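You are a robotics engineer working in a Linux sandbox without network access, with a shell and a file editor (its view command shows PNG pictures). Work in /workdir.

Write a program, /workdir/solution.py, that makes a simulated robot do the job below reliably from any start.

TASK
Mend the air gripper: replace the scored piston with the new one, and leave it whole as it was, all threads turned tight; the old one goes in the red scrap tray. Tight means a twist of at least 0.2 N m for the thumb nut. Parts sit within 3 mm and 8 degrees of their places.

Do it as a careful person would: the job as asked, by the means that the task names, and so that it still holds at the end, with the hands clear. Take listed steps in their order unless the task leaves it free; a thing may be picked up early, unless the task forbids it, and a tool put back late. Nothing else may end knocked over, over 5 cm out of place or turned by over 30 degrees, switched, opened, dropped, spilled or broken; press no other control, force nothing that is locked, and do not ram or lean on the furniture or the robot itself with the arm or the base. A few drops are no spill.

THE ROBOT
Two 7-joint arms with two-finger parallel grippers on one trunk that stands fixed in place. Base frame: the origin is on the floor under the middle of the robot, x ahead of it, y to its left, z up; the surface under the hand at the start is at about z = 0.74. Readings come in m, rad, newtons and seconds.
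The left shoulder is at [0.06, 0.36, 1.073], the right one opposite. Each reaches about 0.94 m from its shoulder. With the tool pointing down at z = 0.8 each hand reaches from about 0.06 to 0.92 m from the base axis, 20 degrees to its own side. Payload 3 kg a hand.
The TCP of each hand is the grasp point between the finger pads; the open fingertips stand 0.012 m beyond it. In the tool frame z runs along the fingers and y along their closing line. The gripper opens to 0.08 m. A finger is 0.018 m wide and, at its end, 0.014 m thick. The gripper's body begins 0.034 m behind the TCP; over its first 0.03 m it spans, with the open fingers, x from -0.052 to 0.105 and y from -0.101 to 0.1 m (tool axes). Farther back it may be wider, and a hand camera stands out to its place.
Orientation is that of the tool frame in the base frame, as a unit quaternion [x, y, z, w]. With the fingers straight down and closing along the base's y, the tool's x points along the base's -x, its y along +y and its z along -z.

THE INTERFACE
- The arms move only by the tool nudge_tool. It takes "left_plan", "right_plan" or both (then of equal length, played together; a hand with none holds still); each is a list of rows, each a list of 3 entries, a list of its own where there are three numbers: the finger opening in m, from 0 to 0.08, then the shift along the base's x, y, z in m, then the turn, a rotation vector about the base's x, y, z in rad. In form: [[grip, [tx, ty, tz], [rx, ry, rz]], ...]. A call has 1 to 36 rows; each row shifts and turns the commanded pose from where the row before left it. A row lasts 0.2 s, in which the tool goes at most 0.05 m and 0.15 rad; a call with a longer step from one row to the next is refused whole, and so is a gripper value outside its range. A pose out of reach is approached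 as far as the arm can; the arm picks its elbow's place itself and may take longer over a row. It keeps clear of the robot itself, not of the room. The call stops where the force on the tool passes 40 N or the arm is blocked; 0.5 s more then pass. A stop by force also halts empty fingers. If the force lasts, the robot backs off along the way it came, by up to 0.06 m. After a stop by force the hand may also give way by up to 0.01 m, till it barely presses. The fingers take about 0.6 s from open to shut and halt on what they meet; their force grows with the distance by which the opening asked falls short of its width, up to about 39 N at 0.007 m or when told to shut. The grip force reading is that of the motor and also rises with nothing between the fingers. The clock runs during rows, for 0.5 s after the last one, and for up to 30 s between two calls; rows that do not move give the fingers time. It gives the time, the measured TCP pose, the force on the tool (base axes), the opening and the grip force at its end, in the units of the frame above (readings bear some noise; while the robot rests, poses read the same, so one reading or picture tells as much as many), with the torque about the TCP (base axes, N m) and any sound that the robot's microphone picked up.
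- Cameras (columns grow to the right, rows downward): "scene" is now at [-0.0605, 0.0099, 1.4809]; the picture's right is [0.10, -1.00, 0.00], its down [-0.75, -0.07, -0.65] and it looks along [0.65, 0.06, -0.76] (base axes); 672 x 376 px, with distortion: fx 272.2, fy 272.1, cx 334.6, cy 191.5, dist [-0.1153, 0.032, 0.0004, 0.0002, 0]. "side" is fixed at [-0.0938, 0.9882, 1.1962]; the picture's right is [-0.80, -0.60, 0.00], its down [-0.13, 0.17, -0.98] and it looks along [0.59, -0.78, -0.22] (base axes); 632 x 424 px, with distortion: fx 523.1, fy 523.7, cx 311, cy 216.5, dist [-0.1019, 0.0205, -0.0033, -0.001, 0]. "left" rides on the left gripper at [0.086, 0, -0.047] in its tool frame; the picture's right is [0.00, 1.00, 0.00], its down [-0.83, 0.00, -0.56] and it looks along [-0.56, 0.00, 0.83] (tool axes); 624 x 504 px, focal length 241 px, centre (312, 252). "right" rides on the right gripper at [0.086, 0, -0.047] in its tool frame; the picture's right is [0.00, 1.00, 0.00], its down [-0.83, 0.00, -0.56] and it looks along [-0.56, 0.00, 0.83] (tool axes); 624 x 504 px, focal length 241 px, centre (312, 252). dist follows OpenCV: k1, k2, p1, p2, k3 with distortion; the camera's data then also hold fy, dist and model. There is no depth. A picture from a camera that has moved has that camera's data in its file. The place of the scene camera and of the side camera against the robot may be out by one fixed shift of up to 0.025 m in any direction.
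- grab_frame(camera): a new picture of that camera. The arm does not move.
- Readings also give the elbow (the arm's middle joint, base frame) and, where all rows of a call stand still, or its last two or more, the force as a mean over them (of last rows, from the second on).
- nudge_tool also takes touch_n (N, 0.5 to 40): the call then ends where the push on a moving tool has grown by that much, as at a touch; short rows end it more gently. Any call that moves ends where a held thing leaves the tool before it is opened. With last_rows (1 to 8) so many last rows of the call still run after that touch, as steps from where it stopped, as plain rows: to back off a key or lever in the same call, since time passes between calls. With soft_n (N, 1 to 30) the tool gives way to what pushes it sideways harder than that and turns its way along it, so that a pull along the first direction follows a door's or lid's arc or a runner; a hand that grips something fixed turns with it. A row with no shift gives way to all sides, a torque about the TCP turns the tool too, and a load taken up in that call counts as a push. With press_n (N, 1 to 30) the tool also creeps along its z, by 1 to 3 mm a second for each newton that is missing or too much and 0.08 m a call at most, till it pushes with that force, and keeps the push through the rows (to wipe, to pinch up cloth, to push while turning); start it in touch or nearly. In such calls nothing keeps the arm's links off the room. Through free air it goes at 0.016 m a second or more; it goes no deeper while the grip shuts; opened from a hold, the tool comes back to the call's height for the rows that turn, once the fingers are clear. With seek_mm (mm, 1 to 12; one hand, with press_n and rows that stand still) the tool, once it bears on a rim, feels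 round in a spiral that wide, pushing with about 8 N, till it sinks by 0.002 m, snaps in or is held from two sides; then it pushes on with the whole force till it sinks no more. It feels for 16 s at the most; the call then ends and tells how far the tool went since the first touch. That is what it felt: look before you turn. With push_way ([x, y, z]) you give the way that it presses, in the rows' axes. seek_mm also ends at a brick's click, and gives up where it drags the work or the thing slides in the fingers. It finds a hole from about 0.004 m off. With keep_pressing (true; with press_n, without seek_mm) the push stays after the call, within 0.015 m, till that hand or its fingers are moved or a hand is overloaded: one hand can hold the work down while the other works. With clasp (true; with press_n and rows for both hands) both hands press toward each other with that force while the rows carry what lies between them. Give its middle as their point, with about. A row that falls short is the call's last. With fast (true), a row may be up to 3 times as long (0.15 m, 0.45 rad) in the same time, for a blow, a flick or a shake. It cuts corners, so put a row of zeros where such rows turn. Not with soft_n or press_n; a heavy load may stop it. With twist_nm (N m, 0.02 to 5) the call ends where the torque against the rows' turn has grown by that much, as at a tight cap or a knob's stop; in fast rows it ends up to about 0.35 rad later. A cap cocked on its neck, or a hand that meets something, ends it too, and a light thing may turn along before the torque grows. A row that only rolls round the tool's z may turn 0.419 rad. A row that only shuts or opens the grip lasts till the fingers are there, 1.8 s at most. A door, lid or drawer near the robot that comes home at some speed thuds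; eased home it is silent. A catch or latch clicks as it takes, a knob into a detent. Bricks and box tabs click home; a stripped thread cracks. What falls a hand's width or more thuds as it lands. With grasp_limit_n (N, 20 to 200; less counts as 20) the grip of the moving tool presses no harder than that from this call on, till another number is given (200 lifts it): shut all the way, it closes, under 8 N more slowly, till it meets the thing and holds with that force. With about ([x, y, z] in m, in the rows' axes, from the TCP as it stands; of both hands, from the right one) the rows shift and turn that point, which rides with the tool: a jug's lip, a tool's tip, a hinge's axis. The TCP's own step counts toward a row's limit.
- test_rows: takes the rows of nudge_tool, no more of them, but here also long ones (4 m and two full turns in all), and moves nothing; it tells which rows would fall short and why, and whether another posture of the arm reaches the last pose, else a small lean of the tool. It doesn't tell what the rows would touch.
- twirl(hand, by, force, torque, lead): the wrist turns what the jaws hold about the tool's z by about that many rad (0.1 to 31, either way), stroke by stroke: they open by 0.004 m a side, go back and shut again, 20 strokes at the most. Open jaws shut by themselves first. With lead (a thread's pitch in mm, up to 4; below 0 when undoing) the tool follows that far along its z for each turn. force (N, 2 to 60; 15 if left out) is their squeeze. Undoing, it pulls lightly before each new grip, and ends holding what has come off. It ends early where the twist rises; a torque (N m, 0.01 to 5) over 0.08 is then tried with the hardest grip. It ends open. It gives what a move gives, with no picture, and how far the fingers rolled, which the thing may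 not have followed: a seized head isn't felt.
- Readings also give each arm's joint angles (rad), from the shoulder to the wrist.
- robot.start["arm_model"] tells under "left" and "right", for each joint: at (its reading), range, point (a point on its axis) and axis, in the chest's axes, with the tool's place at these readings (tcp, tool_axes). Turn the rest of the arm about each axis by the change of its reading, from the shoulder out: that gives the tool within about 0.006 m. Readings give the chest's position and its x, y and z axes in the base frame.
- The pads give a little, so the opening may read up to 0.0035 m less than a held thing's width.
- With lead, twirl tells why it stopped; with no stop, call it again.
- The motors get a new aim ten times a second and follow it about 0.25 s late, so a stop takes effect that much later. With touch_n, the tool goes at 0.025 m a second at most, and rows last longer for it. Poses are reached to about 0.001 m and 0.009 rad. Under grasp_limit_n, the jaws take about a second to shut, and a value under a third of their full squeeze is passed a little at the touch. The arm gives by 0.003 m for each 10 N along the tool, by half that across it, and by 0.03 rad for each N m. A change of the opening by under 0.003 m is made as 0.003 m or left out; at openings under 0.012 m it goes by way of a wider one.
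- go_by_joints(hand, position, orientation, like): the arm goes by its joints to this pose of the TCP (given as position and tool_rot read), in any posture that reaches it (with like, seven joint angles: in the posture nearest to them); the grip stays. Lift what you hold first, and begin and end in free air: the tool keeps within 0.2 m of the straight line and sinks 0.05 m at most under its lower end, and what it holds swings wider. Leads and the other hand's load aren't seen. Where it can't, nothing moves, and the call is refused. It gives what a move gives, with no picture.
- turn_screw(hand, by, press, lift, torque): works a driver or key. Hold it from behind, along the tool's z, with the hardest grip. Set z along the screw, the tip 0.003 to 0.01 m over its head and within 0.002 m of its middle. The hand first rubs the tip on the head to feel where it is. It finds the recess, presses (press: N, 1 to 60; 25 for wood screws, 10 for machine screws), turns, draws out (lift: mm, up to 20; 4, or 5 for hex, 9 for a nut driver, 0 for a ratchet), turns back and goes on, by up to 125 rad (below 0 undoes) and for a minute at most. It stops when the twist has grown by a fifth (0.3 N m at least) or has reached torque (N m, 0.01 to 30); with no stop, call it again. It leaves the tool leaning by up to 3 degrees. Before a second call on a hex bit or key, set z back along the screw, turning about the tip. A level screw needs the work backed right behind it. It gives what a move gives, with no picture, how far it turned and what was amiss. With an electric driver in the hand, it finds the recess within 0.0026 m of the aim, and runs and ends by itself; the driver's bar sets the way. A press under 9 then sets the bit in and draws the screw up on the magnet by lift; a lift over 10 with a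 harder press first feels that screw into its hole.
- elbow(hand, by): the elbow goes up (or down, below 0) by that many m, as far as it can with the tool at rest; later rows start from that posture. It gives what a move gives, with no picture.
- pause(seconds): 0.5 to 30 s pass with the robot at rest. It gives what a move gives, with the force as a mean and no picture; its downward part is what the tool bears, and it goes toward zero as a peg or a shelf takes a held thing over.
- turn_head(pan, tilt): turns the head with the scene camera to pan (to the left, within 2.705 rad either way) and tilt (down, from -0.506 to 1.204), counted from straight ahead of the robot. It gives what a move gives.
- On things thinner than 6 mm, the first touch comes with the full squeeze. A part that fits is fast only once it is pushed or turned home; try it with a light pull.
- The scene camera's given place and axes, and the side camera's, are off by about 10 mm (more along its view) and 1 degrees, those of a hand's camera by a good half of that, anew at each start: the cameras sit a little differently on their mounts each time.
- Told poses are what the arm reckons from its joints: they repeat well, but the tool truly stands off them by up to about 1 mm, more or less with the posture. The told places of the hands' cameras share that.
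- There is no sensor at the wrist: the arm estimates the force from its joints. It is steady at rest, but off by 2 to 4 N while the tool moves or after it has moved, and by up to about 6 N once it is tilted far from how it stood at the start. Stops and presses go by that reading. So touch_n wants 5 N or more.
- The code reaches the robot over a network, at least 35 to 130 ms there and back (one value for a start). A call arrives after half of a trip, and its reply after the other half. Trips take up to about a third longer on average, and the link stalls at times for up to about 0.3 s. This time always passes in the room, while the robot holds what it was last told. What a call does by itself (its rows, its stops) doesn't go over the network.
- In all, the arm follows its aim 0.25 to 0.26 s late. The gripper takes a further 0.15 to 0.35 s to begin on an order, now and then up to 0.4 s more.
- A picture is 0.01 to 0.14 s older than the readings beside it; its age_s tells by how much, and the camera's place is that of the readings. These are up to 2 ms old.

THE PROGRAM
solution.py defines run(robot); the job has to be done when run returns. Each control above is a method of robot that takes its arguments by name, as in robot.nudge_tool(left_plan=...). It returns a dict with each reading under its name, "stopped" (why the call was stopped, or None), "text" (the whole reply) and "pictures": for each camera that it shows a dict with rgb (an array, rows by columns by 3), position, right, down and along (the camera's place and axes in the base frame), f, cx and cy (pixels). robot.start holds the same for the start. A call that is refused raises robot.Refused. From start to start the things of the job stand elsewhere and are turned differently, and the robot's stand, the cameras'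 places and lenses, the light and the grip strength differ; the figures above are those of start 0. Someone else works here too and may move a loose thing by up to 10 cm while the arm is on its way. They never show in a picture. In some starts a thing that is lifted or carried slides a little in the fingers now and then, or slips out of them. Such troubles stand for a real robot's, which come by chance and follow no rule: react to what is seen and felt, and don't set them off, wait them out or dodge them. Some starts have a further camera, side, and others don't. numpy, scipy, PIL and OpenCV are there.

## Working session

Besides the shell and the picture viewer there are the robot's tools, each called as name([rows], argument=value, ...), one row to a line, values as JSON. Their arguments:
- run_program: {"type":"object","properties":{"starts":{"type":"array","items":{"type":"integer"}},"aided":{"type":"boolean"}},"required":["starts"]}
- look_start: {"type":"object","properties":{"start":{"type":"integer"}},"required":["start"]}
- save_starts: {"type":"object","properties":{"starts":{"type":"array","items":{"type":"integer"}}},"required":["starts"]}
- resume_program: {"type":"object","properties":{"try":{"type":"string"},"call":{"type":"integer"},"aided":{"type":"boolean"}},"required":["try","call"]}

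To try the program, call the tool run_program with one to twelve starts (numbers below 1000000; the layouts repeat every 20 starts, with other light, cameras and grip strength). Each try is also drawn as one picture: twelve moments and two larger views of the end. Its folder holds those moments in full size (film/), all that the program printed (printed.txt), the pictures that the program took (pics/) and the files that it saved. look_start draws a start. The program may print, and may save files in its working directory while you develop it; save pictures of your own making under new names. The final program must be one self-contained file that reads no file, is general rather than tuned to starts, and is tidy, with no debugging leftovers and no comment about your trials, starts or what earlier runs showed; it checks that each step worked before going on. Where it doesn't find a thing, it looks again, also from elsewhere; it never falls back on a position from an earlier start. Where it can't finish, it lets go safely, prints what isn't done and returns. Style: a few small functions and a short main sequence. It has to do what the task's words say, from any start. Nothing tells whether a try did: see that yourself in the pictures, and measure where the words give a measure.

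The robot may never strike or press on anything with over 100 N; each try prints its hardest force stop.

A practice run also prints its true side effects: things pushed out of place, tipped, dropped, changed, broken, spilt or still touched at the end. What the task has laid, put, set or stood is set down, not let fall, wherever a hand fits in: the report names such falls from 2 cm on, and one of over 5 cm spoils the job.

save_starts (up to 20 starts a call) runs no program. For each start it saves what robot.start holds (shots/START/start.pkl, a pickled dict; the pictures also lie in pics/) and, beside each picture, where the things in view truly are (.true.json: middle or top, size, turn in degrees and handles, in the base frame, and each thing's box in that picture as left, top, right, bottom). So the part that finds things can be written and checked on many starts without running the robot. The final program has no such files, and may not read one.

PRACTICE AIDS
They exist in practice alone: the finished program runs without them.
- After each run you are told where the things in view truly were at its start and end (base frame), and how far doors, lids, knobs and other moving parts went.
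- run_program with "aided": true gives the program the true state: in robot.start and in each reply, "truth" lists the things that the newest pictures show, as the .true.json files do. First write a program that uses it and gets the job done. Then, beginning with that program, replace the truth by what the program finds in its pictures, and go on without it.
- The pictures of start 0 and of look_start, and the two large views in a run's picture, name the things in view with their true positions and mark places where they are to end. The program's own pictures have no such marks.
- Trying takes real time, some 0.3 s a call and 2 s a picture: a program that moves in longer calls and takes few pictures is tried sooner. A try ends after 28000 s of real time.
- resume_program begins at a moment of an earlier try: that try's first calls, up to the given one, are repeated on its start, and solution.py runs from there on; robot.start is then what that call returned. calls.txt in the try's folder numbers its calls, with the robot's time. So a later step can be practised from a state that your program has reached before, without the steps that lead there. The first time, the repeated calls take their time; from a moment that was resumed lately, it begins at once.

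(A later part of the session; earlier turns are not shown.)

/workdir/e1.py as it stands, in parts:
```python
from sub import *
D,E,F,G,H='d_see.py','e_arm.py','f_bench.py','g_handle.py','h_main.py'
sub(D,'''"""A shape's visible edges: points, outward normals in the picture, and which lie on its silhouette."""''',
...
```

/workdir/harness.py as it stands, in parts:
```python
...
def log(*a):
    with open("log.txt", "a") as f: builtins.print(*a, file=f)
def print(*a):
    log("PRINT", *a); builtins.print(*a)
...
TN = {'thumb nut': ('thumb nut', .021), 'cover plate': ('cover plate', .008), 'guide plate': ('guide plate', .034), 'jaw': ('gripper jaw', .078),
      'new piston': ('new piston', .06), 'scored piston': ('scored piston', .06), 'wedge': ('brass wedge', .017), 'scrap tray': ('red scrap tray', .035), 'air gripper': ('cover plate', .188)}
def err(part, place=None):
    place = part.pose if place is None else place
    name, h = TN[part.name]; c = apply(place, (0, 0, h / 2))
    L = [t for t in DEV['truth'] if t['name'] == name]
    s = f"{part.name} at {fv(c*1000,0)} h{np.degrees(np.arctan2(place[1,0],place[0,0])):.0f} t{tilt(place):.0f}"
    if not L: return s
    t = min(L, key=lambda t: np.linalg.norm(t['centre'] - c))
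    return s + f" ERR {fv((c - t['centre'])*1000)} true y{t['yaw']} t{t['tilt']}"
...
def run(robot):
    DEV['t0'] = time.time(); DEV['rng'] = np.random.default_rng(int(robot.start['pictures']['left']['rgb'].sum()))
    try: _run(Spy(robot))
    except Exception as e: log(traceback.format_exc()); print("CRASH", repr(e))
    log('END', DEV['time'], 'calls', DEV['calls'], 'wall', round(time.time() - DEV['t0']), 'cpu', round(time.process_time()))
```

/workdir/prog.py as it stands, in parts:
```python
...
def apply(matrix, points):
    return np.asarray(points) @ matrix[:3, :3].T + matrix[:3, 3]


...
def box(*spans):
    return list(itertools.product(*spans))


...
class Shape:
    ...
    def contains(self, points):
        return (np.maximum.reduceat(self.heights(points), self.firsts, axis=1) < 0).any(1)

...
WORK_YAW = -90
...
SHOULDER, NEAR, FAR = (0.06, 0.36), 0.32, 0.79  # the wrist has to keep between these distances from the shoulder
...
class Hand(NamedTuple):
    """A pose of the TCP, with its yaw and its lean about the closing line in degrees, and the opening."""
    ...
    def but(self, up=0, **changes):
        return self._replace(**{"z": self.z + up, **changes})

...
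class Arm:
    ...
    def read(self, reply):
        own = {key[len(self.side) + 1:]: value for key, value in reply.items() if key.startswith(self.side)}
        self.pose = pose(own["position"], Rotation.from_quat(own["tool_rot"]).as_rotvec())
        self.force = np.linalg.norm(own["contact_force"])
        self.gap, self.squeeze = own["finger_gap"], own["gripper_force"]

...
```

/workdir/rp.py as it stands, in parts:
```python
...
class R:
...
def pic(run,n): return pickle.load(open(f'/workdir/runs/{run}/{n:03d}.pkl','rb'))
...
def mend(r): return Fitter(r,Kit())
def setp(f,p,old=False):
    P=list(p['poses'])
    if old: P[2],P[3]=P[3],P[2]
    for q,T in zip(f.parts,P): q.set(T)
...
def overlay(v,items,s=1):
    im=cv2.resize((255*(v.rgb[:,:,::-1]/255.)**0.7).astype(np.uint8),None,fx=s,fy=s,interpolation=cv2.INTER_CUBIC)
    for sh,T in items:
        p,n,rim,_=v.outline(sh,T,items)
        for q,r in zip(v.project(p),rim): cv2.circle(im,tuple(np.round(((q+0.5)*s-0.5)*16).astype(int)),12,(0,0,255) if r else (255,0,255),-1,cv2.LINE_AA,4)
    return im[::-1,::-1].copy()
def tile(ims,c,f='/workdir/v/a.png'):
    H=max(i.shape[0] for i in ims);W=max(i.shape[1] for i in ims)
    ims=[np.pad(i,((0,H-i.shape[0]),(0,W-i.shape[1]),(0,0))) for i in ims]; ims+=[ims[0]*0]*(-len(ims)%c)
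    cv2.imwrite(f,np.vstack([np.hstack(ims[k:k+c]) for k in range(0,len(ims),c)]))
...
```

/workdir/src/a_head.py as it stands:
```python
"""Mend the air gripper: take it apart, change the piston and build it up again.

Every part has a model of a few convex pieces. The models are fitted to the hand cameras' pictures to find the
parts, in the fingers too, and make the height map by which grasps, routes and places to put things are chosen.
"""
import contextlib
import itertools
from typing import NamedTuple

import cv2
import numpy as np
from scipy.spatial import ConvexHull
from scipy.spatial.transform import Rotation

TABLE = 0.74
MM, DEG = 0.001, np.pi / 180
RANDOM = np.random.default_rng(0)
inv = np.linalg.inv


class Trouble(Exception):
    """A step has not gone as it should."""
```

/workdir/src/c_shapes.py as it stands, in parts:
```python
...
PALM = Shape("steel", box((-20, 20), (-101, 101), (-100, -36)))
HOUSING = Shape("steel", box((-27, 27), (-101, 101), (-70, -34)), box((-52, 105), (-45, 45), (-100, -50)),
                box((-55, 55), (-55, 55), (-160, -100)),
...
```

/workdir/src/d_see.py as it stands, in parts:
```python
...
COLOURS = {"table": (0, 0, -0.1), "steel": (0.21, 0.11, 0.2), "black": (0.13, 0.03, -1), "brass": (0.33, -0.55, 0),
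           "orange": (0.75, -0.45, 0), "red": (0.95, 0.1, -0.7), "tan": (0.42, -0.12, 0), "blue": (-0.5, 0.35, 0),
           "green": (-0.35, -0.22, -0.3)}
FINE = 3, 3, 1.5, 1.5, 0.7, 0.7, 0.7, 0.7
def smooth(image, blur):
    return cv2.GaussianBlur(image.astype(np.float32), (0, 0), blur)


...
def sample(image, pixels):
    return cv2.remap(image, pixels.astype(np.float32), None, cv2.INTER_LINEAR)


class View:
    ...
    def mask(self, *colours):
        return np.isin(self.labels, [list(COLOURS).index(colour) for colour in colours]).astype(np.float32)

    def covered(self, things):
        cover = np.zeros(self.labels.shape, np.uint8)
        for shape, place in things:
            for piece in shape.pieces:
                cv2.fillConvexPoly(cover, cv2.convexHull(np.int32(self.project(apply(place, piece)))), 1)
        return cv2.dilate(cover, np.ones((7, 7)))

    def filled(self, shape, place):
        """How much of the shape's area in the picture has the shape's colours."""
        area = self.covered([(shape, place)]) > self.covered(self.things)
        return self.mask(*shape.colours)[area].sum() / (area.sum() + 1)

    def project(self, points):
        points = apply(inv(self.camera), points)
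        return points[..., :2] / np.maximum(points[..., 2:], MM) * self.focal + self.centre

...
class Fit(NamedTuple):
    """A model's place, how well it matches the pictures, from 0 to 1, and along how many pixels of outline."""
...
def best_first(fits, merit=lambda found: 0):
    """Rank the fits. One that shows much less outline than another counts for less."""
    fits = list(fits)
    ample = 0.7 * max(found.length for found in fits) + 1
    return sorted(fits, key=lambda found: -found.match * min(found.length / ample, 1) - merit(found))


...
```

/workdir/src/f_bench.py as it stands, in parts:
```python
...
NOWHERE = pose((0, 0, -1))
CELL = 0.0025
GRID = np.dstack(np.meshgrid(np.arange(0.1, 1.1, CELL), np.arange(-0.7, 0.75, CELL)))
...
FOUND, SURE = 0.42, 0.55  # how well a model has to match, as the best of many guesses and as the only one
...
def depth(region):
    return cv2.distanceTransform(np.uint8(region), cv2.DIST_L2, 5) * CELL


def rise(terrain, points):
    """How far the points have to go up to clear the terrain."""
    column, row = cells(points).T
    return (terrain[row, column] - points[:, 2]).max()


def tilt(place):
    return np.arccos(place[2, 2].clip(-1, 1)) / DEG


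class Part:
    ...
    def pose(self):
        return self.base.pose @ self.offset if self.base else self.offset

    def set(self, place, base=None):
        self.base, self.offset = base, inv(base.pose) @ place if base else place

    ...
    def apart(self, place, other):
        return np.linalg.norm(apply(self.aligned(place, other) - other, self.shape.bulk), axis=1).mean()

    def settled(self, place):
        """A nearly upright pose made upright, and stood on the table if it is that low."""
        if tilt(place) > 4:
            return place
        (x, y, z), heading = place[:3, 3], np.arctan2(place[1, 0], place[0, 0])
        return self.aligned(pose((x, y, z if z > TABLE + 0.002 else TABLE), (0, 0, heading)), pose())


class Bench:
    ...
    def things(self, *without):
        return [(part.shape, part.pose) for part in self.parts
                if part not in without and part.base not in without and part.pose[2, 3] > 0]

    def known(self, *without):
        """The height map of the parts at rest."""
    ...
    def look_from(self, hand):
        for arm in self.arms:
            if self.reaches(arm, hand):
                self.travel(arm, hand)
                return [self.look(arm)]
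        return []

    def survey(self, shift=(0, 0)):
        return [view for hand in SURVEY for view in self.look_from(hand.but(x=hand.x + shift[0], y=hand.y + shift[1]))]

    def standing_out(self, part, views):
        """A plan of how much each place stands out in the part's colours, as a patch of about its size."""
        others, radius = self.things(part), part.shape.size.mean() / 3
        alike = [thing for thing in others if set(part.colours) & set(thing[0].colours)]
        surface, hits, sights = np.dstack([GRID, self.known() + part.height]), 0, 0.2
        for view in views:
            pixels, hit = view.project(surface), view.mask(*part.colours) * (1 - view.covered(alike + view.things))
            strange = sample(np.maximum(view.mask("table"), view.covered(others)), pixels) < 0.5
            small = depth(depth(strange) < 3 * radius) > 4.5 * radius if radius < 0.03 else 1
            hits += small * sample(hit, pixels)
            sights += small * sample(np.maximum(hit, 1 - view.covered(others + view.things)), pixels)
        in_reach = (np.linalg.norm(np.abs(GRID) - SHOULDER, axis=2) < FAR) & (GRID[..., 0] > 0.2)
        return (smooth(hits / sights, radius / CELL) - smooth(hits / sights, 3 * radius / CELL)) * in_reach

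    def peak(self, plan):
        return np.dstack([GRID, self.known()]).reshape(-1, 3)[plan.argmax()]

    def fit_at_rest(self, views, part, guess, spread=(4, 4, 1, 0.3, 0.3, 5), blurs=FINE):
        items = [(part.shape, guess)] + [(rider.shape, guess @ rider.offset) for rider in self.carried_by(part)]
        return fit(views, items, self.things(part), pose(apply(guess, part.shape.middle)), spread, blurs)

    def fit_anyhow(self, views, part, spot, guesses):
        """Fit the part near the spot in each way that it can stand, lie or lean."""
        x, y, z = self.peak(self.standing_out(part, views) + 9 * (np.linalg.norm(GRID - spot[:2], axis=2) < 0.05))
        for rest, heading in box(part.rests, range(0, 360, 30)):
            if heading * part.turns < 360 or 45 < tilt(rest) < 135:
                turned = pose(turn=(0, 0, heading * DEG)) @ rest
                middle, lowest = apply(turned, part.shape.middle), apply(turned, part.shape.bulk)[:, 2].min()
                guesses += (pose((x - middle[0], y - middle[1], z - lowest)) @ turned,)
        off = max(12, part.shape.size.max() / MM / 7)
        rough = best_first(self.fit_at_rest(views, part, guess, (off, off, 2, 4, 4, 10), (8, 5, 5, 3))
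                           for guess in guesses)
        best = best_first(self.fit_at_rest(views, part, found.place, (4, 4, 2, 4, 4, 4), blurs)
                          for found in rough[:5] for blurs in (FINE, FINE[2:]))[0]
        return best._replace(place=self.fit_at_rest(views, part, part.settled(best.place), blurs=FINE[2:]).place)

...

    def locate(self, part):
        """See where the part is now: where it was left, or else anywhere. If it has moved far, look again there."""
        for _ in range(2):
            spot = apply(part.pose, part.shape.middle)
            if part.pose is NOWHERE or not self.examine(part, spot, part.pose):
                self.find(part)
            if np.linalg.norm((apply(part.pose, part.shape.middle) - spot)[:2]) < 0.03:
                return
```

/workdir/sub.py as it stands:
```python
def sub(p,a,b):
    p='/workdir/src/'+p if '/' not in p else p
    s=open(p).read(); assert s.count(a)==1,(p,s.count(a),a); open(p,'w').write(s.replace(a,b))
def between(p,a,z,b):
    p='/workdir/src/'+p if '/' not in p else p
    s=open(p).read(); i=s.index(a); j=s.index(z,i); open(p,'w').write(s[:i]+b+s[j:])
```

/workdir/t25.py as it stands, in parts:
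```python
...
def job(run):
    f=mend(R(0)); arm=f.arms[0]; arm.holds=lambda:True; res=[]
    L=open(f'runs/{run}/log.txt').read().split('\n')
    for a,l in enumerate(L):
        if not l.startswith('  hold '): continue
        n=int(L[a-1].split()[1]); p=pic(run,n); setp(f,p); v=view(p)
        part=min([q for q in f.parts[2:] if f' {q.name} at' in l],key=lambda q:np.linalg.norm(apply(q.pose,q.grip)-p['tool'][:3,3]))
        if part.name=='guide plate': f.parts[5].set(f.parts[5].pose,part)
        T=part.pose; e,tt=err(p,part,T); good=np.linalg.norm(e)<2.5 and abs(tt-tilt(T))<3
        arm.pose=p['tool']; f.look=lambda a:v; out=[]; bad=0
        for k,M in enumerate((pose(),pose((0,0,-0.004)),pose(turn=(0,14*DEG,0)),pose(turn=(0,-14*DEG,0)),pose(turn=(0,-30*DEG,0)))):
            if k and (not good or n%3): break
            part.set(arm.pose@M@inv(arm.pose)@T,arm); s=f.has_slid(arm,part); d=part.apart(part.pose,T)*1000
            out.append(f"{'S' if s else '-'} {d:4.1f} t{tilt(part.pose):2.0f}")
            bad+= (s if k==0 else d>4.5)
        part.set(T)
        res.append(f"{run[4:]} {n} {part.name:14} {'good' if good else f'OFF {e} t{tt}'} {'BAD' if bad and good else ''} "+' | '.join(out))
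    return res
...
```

View /workdir/v/a.png

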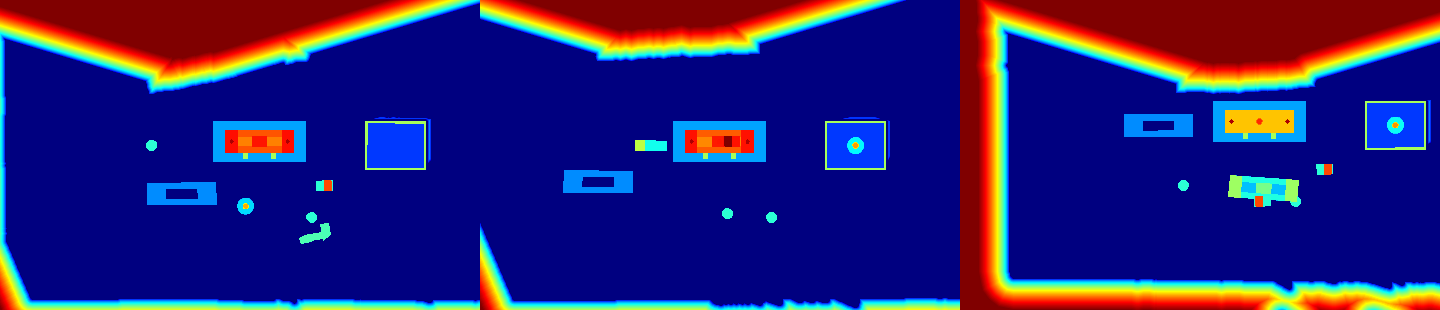

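```bash
cd /workdir; rm -rf src_020; cp -r src src_020; timeout 60 python3 - <<'E'
from sub import *
sub('a_head.py','''    """A step has not gone as it should."""
''','''    """A step has not gone as it should, and can be tried again."""


class Stuck(Exception):
    """Trying again has not helped."""
''')
sub('c_shapes.py','box((-27, 27), (-101, 101), (-70, -34))','box((-27, 27), (-101, 101), (-100, -34))')
# seeing
between('d_see.py','    def covered','    def filled','''    def covered(self, things, colours=COLOURS):
        """Where in the picture the topmost of the things has one of the colours."""
        cover = np.zeros(self.labels.shape, np.uint8)
        for shape, place in sorted(things, key=lambda thing: apply(thing[1], thing[0].middle)[2]):
            for piece in shape.pieces:
                corners = cv2.convexHull(np.int32(self.project(apply(place, piece))))
                cv2.fillConvexPoly(cover, corners, int(any(colour in colours for colour in shape.colours)))
        return cv2.dilate(cover, np.ones((7, 7)))

''')
between('f_bench.py','    def standing_out','    def fit_at_rest','''    def standing_out(self, part, views):
        """A plan of how much each place stands out in the part's colours, as a patch of about its size."""
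        others, radius = self.things(part), part.shape.size.mean() / 3
        surface, hits, sights = np.dstack([GRID, self.known(part) + part.height]), 0, 0.2
        for view in views:
            pixels, alike = view.project(surface), view.covered(others + view.things, part.colours)
            hit = view.mask(*part.colours) * (1 - alike)
            strange = sample(np.maximum(view.mask("table"), view.covered(others)), pixels) < 0.5
            small = depth(depth(strange) < 3 * radius) > 4.5 * radius if radius < 0.03 else 1
            hits += small * sample(hit, pixels)
            sights += small * sample(np.maximum(hit, 1 - view.covered(others + view.things)), pixels)
        in_reach = (np.linalg.norm(np.abs(GRID) - SHOULDER, axis=2) < FAR) & (GRID[..., 0] > 0.2)
        return (smooth(hits / sights, radius / CELL) - smooth(hits / sights, 3 * radius / CELL)) * in_reach

    def peak(self, part, plan):
        return np.dstack([GRID, self.known(part)]).reshape(-1, 3)[plan.argmax()]

''')
between('f_bench.py','    def fit_anyhow','    def locate','''    def weighed(self, part, found):
        """The fit, with less of a match where the part would float, or lie inside the table or another part."""
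        points = apply(found.place, part.shape.bulk)
        inside = [shape.contains(apply(inv(place), points)) for shape, place in self.things(part)]
        sunk = np.any(inside + [points[:, 2] < TABLE - 0.002], axis=0).mean()
        afloat = np.clip(-rise(self.known(part), points) / 0.01 - 0.3, 0, 1)
        return found._replace(match=found.match - 0.5 * sunk - 0.2 * afloat)

    def fit_anyhow(self, views, part, spot, guesses):
        """Fit the part near the spot in each way that it can stand or lie, and failing that in any way at all."""
        x, y, z = self.peak(part, self.standing_out(part, views) - 3 * np.linalg.norm(GRID - spot[:2], axis=2))
        usual = [pose(turn=(0, 0, heading * DEG)) @ rest for rest, heading in box(part.rests, range(0, 360, 30))
                 if heading * part.turns < 360 or 45 < tilt(rest) < 135]
        odd = [pose(turn=turn) for turn in Rotation.random(100, RANDOM).as_rotvec()]
        off, fits = max(12, part.shape.size.max() / MM / 7), []
        for turns, spread in ((usual, (off, off, 2, 4, 4, 10)), (odd, (off, off, 8, 15, 15, 15))):
            for turned in turns:
                middle, lowest = apply(turned, part.shape.middle), apply(turned, part.shape.bulk)[:, 2].min()
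                guesses += (pose((x - middle[0], y - middle[1], z - lowest)) @ turned,)
            rough = best_first(self.fit_at_rest(views, part, guess, spread, (8, 5, 5, 3)) for guess in guesses)
            fits += [self.weighed(part, self.fit_at_rest(views, part, found.place, (4, 4, 2, 4, 4, 4), blurs))
                     for found in rough[:6] for blurs in (FINE, FINE[2:])]
            best, guesses = best_first(fits)[0], ()
            if best.match > SURE:
                break
        return best._replace(place=self.fit_at_rest(views, part, part.settled(best.place), blurs=FINE[2:]).place)

    def examine(self, part, spot, *expected):
        """Look at a spot from two sides, and tell whether the part is there."""
        above = Hand(*spot).but(up=0.07 + part.shape.size.max() / 3)
        sides = (view for yaw in (0, WORK_YAW, -45, -135, 45) for view in self.look_from(above.but(yaw=yaw)))
        views = list(itertools.islice(sides, 2))
        found = self.fit_at_rest(views, part, *expected) if expected else Fit(NOWHERE)
        if views and (found.match < SURE or part.apart(found.place, *expected) > 0.004):
            found = self.fit_anyhow(views, part, spot, expected)
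        if found.match > FOUND:
            part.set(part.settled(found.place))
        return found.match > FOUND

    def find(self, part, views=None):
        """Search the whole bench, from other places each time."""
        for shift in ((0, 0), (-0.08, 0.1), (0.05, -0.1)):
            plan, views = self.standing_out(part, views or self.survey(shift)), None
            for _ in range(3):
                spot = self.peak(part, plan) + (0, 0, part.height)
                if self.examine(part, spot):
                    return
                plan[np.linalg.norm(GRID - spot[:2], axis=2) < 0.05] = -1
        raise Trouble(f"the {part.name} cannot be found")

''')
E
python3 build.py harness.py
cat > t28.py <<'E'
# regression of fit_anyhow over the recorded searches
import sys,os,importlib
from rp import *
from multiprocessing import Pool
cv2.setNumThreads(1)
def job(run):
    f=mend(R(0)); res=[]; L=open(f'runs/{run}/log.txt').read().split('\n'); seen=0
    for a,l in enumerate(L):
        if not l.startswith('  anyhow '): continue
        b=max(i for i in range(a) if L[i].startswith('  examine '))
        ns=[int(x.split()[1]) for x in L[b:a] if x.startswith('   pic')]
        if not ns or ns[-1]<10 or (run=='020_start47' and ns[-1]>31): continue
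        name=L[b][10:L[b].index(' [')]; spot=np.array(L[b][L[b].index('[')+1:-1].split(),float)/1000
        p=pic(run,ns[-1]); setp(f,p); exp=any(x.startswith('  fit ') for x in L[b:a])
        part=min([q for q in f.parts if q.name==name],key=lambda q:np.linalg.norm(apply(q.pose,q.shape.middle)-spot) if exp else q.pose[2,3])
        V=[view(pic(run,n)) for n in ns]; t=time.time()
        r=f.fit_anyhow(V,part,spot,(part.pose,) if exp else ())
        e,tt=err(p,part,r.place); good=np.linalg.norm(e)<4 and abs(tt-tilt(r.place))<8
        T=[t for t in p['truth'] if t['name']==TN[name][0]]; d=min([np.linalg.norm(np.array(t['centre'])[:2]-spot[:2]) for t in T] or [9])
        tag=('ok  ' if good else 'WRONG') if r.match>FOUND else ('miss' if d<0.1 else 'none')
        res.append(f"{tag} {run[4:]} {ns[-1]} {name:14} m={r.match:.2f} was {l.split()[1]} d={d*1000:.0f} e={e} t{tilt(r.place):.0f}/{tt} {time.time()-t:.0f}s")
    return res
with Pool(2) as P:
    for r in P.imap(job,sys.argv[1:]): print('\n'.join(r),flush=True)
E
timeout 570 python3 t28.py 020_start{42..51} 020_start54 020_start60 > o1.txt; cut -c1-5 o1.txt | sort | uniq -c; grep -v '^ok' o1.txt; grep '^ok' o1.txt | awk '{for(i=1;i<=NF;i++) if($i ~ /^m=/) print substr($i,3)}' | sort -n | head -12 | tr '\n' ' '
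```

```text
946 lines; longest 120
      5 WRONG
      4 miss 
      2 none 
     53 ok   
WRONG start42 81 cover plate    m=0.42 was 0.29 d=130 e=[102.81   1.58 116.11] t84/180 20s
WRONG start42 86 cover plate    m=0.98 was 0.98 d=56 e=[ 0.18 -0.48  0.25] t0/180 5s
WRONG start42 90 cover plate    m=0.97 was 0.97 d=24 e=[-0.57 -1.75  0.7 ] t0/180 5s
none start46 61 guide plate    m=0.34 was 0.38 d=167 e=[178.24   7.08 150.03] t4/0 31s
miss start48 37 guide plate    m=0.38 was 0.28 d=14 e=[ -7.45 -31.56 158.66] t53/5 44s
WRONG start48 93 wedge          m=0.73 was 0.77 d=0 e=[-0.54  8.97 -1.4 ] t180/0 7s
miss start49 28 jaw            m=0.36 was 0.49 d=76 e=[-38.86 -44.46 -88.79] t90/0 31s
miss start49 30 jaw            m=0.42 was 0.51 d=16 e=[1.35 2.68 5.16] t0/0 23s
none start49 35 jaw            m=0.30 was 0.40 d=172 e=[106.42 131.76  67.69] t36/0 29s
WRONG start51 89 thumb nut      m=0.69 was 0.70 d=31 e=[ 1.12 -0.02 -1.1 ] t70/60 3s
miss start54 38 guide plate    m=0.37 was 0.38 d=39 e=[-3.85  1.93 19.71] t15/0 29s
0.46 0.51 0.52 0.54 0.55 0.58 0.65 0.66 0.66 0.68 0.69 0.69 
```

```bash
cd /workdir; grep "start47" o1.txt; timeout 200 python3 - <<'E'
from rp import *
ims=[]
for run,n,k in (('020_start42',86,8),('020_start48',36,4),('020_start48',37,4),('020_start48',92,5),('020_start48',93,5),('020_start54',38,4)):
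    p=pic(run,n); f=mend(R(0)); setp(f,p); v=view(p); ims.append(overlay(v,[(f.parts[k].shape,f.parts[k].pose)] if k!=8 else []))
    print(run,n,[(t['centre'],t['yaw'],t['tilt']) for t in p['truth'] if t['name']==TN[f.parts[k].name][0]], f.parts[k].pose[:3,3])
tile(ims,3)
E
grep -n "cover" runs/020_start42/log.txt | tail -4 | cut -c1-150
```

```text
ok   start47 28 jaw            m=0.66 was 0.39 d=80 e=[ 1.   -0.78  0.57] t66/67 19s
020_start42 86 [([0.54, 0.163, 0.744], -95.0, 180)] [ 0.  0. -1.]
020_start48 36 [([0.557, 0.182, 0.764], -90.0, 5)] [0.55 0.2  0.83]
020_start48 37 [([0.557, 0.182, 0.764], -90.0, 5)] [0.55 0.2  0.83]
020_start48 92 [([0.57, -0.038, 0.817], 90.0, 0)] [ 0.  0. -1.]
020_start48 93 [([0.57, -0.038, 0.817], 90.0, 0)] [ 0.  0. -1.]
020_start54 38 [([0.518, 0.423, 0.757], -93.0, 0)] [0.51 0.46 0.77]
578:  hold ok 1.32 vs 1.32 by 0.0 cover plate at [670 149 901] h-0 t0 ERR [0.1 -2.0 0.8] true y-90.0 t180
582:  examine cover plate [670 148 834]
587:  fit 1.03 moved 1.1 cover plate at [670 149 834] h0 t0 ERR [-0.0 -1.6 0.5] true y-90.0 t180
588:  examined -> True cover plate at [670 149 834] h0 t0 ERR [-0.0 -1.6 0.5] true y-90.0 t180
```

View /workdir/v/a.png

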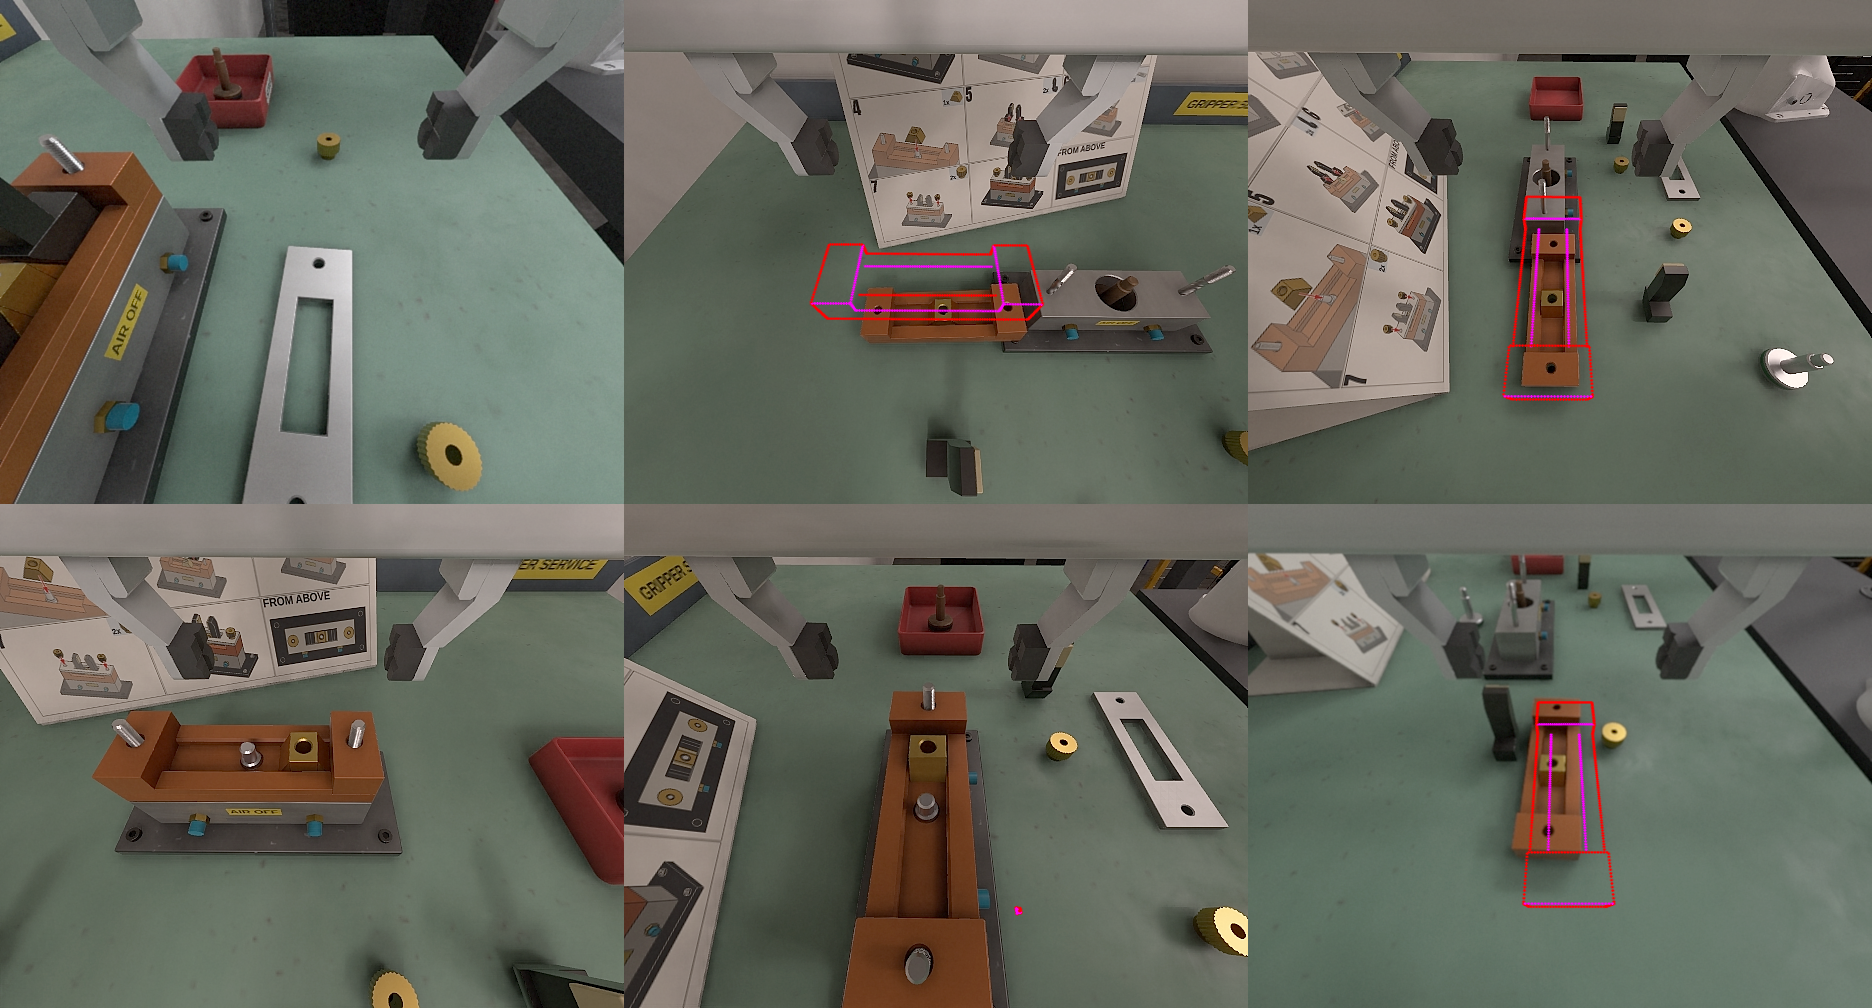

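```bash
cd /workdir; wc -l src/*.py; cat src/a_head.py src/b_geom.py src/c_shapes.py
```

```text
   28 src/a_head.py
   75 src/b_geom.py
   22 src/c_shapes.py
  131 src/d_see.py
  115 src/e_arm.py
  228 src/f_bench.py
  277 src/g_handle.py
   69 src/h_main.py
  945 total
"""Mend the air gripper: take it apart, change the piston and build it up again.

Every part has a model of a few convex pieces. The models are fitted to the hand cameras' pictures to find the
parts, in the fingers too, and make the height map by which grasps, routes and places to put things are chosen.
"""
import contextlib
import itertools
from typing import NamedTuple

import cv2
import numpy as np
from scipy.spatial import ConvexHull
from scipy.spatial.transform import Rotation

TABLE = 0.74
MM, DEG = 0.001, np.pi / 180
RANDOM = np.random.default_rng(0)
inv = np.linalg.inv


class Trouble(Exception):
    """A step has not gone as it should, and can be tried again."""


class Stuck(Exception):
    """Trying again has not helped."""


# ---------------------------------------------------------------- models

def pose(place=(0, 0, 0), turn=(0, 0, 0)):
    matrix = np.eye(4)
    matrix[:3, :3], matrix[:3, 3] = Rotation.from_rotvec(turn).as_matrix(), place
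    return matrix


def apply(matrix, points):
    return np.asarray(points) @ matrix[:3, :3].T + matrix[:3, 3]


def turn_of(matrix):
    return Rotation.from_matrix(matrix[:3, :3]).as_rotvec()


def prism(xs, outline):
    return [(x, y, z) for x in xs for y, z in outline]


def box(*spans):
    return list(itertools.product(*spans))


def lathe(*outline, y=0):
    angles = np.linspace(0, 2 * np.pi, 10 + int(outline[0][0] / 2) * 2, endpoint=False)
    return [(radius * np.cos(a), y + radius * np.sin(a), z) for a in angles for radius, z in outline]


def twice(*pieces):
    return [np.multiply(piece, (sign, sign, 1)) for piece in pieces for sign in (1, -1)]


class Shape:
    """Convex pieces, given by their corners in mm, with points along their edges and throughout their bulk."""

    def __init__(self, colours, *pieces):
        self.colours = tuple(colours.split())
        self.pieces = [np.array(piece) * MM for piece in pieces]
        hulls = [ConvexHull(piece) for piece in self.pieces]
        planes = [np.unique(hull.equations.round(6), axis=0) for hull in hulls]
        self.planes, self.firsts = np.vstack(planes), np.cumsum([0] + [len(p) for p in planes[:-1]])
        edges = np.array([sample for hull in hulls for sample in self.edge_samples(hull)])
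        at, _, one, other = edges.transpose(1, 0, 2)
        joints = [self.contains(at + 0.1 * MM * (a * one + b * other)) for a, b in ((1, -1), (-1, 1), (1, 1))]
        self.edges = edges[~np.any(joints, axis=0)].transpose(1, 0, 2)
        low, high = at.min(0), at.max(0)
        grid = np.array(box(*(np.arange(a + MM, b, 6 * MM) for a, b in zip(low, high))))
        self.bulk = np.vstack([grid[self.contains(grid)], self.edges[0, ::2], *self.pieces])
        self.middle, self.size = (low + high) / 2, high - low

    @staticmethod
    def edge_samples(hull):
        """Point, direction and the two faces' normals, every 2 mm along the edges."""
        for face, k in box(range(len(hull.simplices)), range(3)):
            one, other = hull.equations[[face, hull.neighbors[face, k]], :3]
            if hull.neighbors[face, k] > face and one @ other < 0.999:
                a, b = hull.points[np.delete(hull.simplices[face], k)]
                count = int(np.linalg.norm(b - a) / (2 * MM)) + 1
                yield from ((a + (b - a) * (i + 0.5) / count, (b - a) / count, one, other) for i in range(count))

    def heights(self, points):
        return points @ self.planes[:, :3].T + self.planes[:, 3]

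    def contains(self, points):
        return (np.maximum.reduceat(self.heights(points), self.firsts, axis=1) < 0).any(1)

    def hides(self, eye, points):
        a, b = self.heights(eye) + 0.2 * MM, self.heights(points) + 0.2 * MM
        cut = np.clip(a / (a - b + 1e-12), 0, 1)
        enter = np.maximum.reduceat(np.where(a > 0, np.where(b > 0, 1, cut), 0), self.firsts, axis=1)
        leave = np.minimum.reduceat(np.where(b > 0, cut, 1), self.firsts, axis=1)
        return (enter < leave).any(1)


BODY = Shape("steel black", box((-50, 50), (-115.3, 115.3), (0, 10)), box((-27, 27), (-84.6, 84.6), (10, 56)),
             lathe((20.6, 24), (20.6, 56.15)), *twice(lathe((4, 56), (4, 106.5), (2.2, 110), y=70)),
             box((-42, -27), (30, 40), (25, 35)), box((-42, -27), (-40, -30), (25, 35)))
GUIDE = Shape("orange", box((-26.7, 26.7), (-85.2, 85.2), (0, 12)),
              *twice(box((13.6, 26.7), (-56.3, 56.3), (12, 19.8)), box((-26.7, 26.7), (56.3, 85.2), (12, 34))))
COVER = Shape("steel", *twice(box((13.4, 27), (-40.3, 40.3), (0.3, 8.3)), box((-27, 27), (40.3, 85.2), (0.3, 8.3))))
NUT = Shape("brass", lathe((8.8, 0.2), (8.8, 8.5)), lathe((12.7, 8.5), (12.7, 21.1)), lathe((4.5, 0), (4.5, 21.3)))
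WEDGE = Shape("brass", prism((-12, 12), [(-18.1, 0), (18.1, 0), (9, 16.7), (-9, 16.7)]), lathe((5.5, 0), (5.5, 16.9)))
JAW = (prism((-12, 12), [(-9.4, 0), (19.4, 0), (19.4, 21), (-19.6, 21)]),
       prism((-12, 12), [(-14.5, 21), (0.4, 21), (0.4, 64), (-4.5, 78), (-14.5, 78)]),
       box((-11.3, 11.3), (-17.3, -14.5), (51, 75.7)))
PISTON = (lathe((19.5, 0.2), (19.5, 12.4), (18.2, 14)), lathe((20, 5), (20, 10.6)),
          lathe((6.9, 14), (6.9, 46.8), (5, 48.7)), lathe((5, 48.7), (5, 58.9), (3.8, 60.2)))
TRAY = Shape("red", box((-57, 57), (-72, 72), (0, 4)),
             *twice(box((57, 60), (-75, 75), (0, 35)), box((-57, 57), (72, 75), (0, 35))))
PAD = Shape("black", box((-8.6, 8.6), (0, 9.6), (-5.7, 9.7)))
FINGER = Shape("steel", box((-8.6, 8.6), (9.6, 14.7), (-5.7, 9.9)), box((-9.8, 9.8), (12, 26.4), (-37, -23.4)),
               prism((-9.8, 9.8), [(8.5, -5.7), (15.2, -5.7), (26.4, -23.4), (17.6, -23.4)]))
PALM = Shape("steel", box((-20, 20), (-101, 101), (-100, -36)))
HOUSING = Shape("steel", box((-27, 27), (-101, 101), (-100, -34)), box((-52, 105), (-45, 45), (-100, -50)),
                box((-55, 55), (-55, 55), (-160, -100)),
                [(x, y, z) for y in (-25, 25) for x, z in ((74, -50), (95, -34), (105, -34), (105, -50))])
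```

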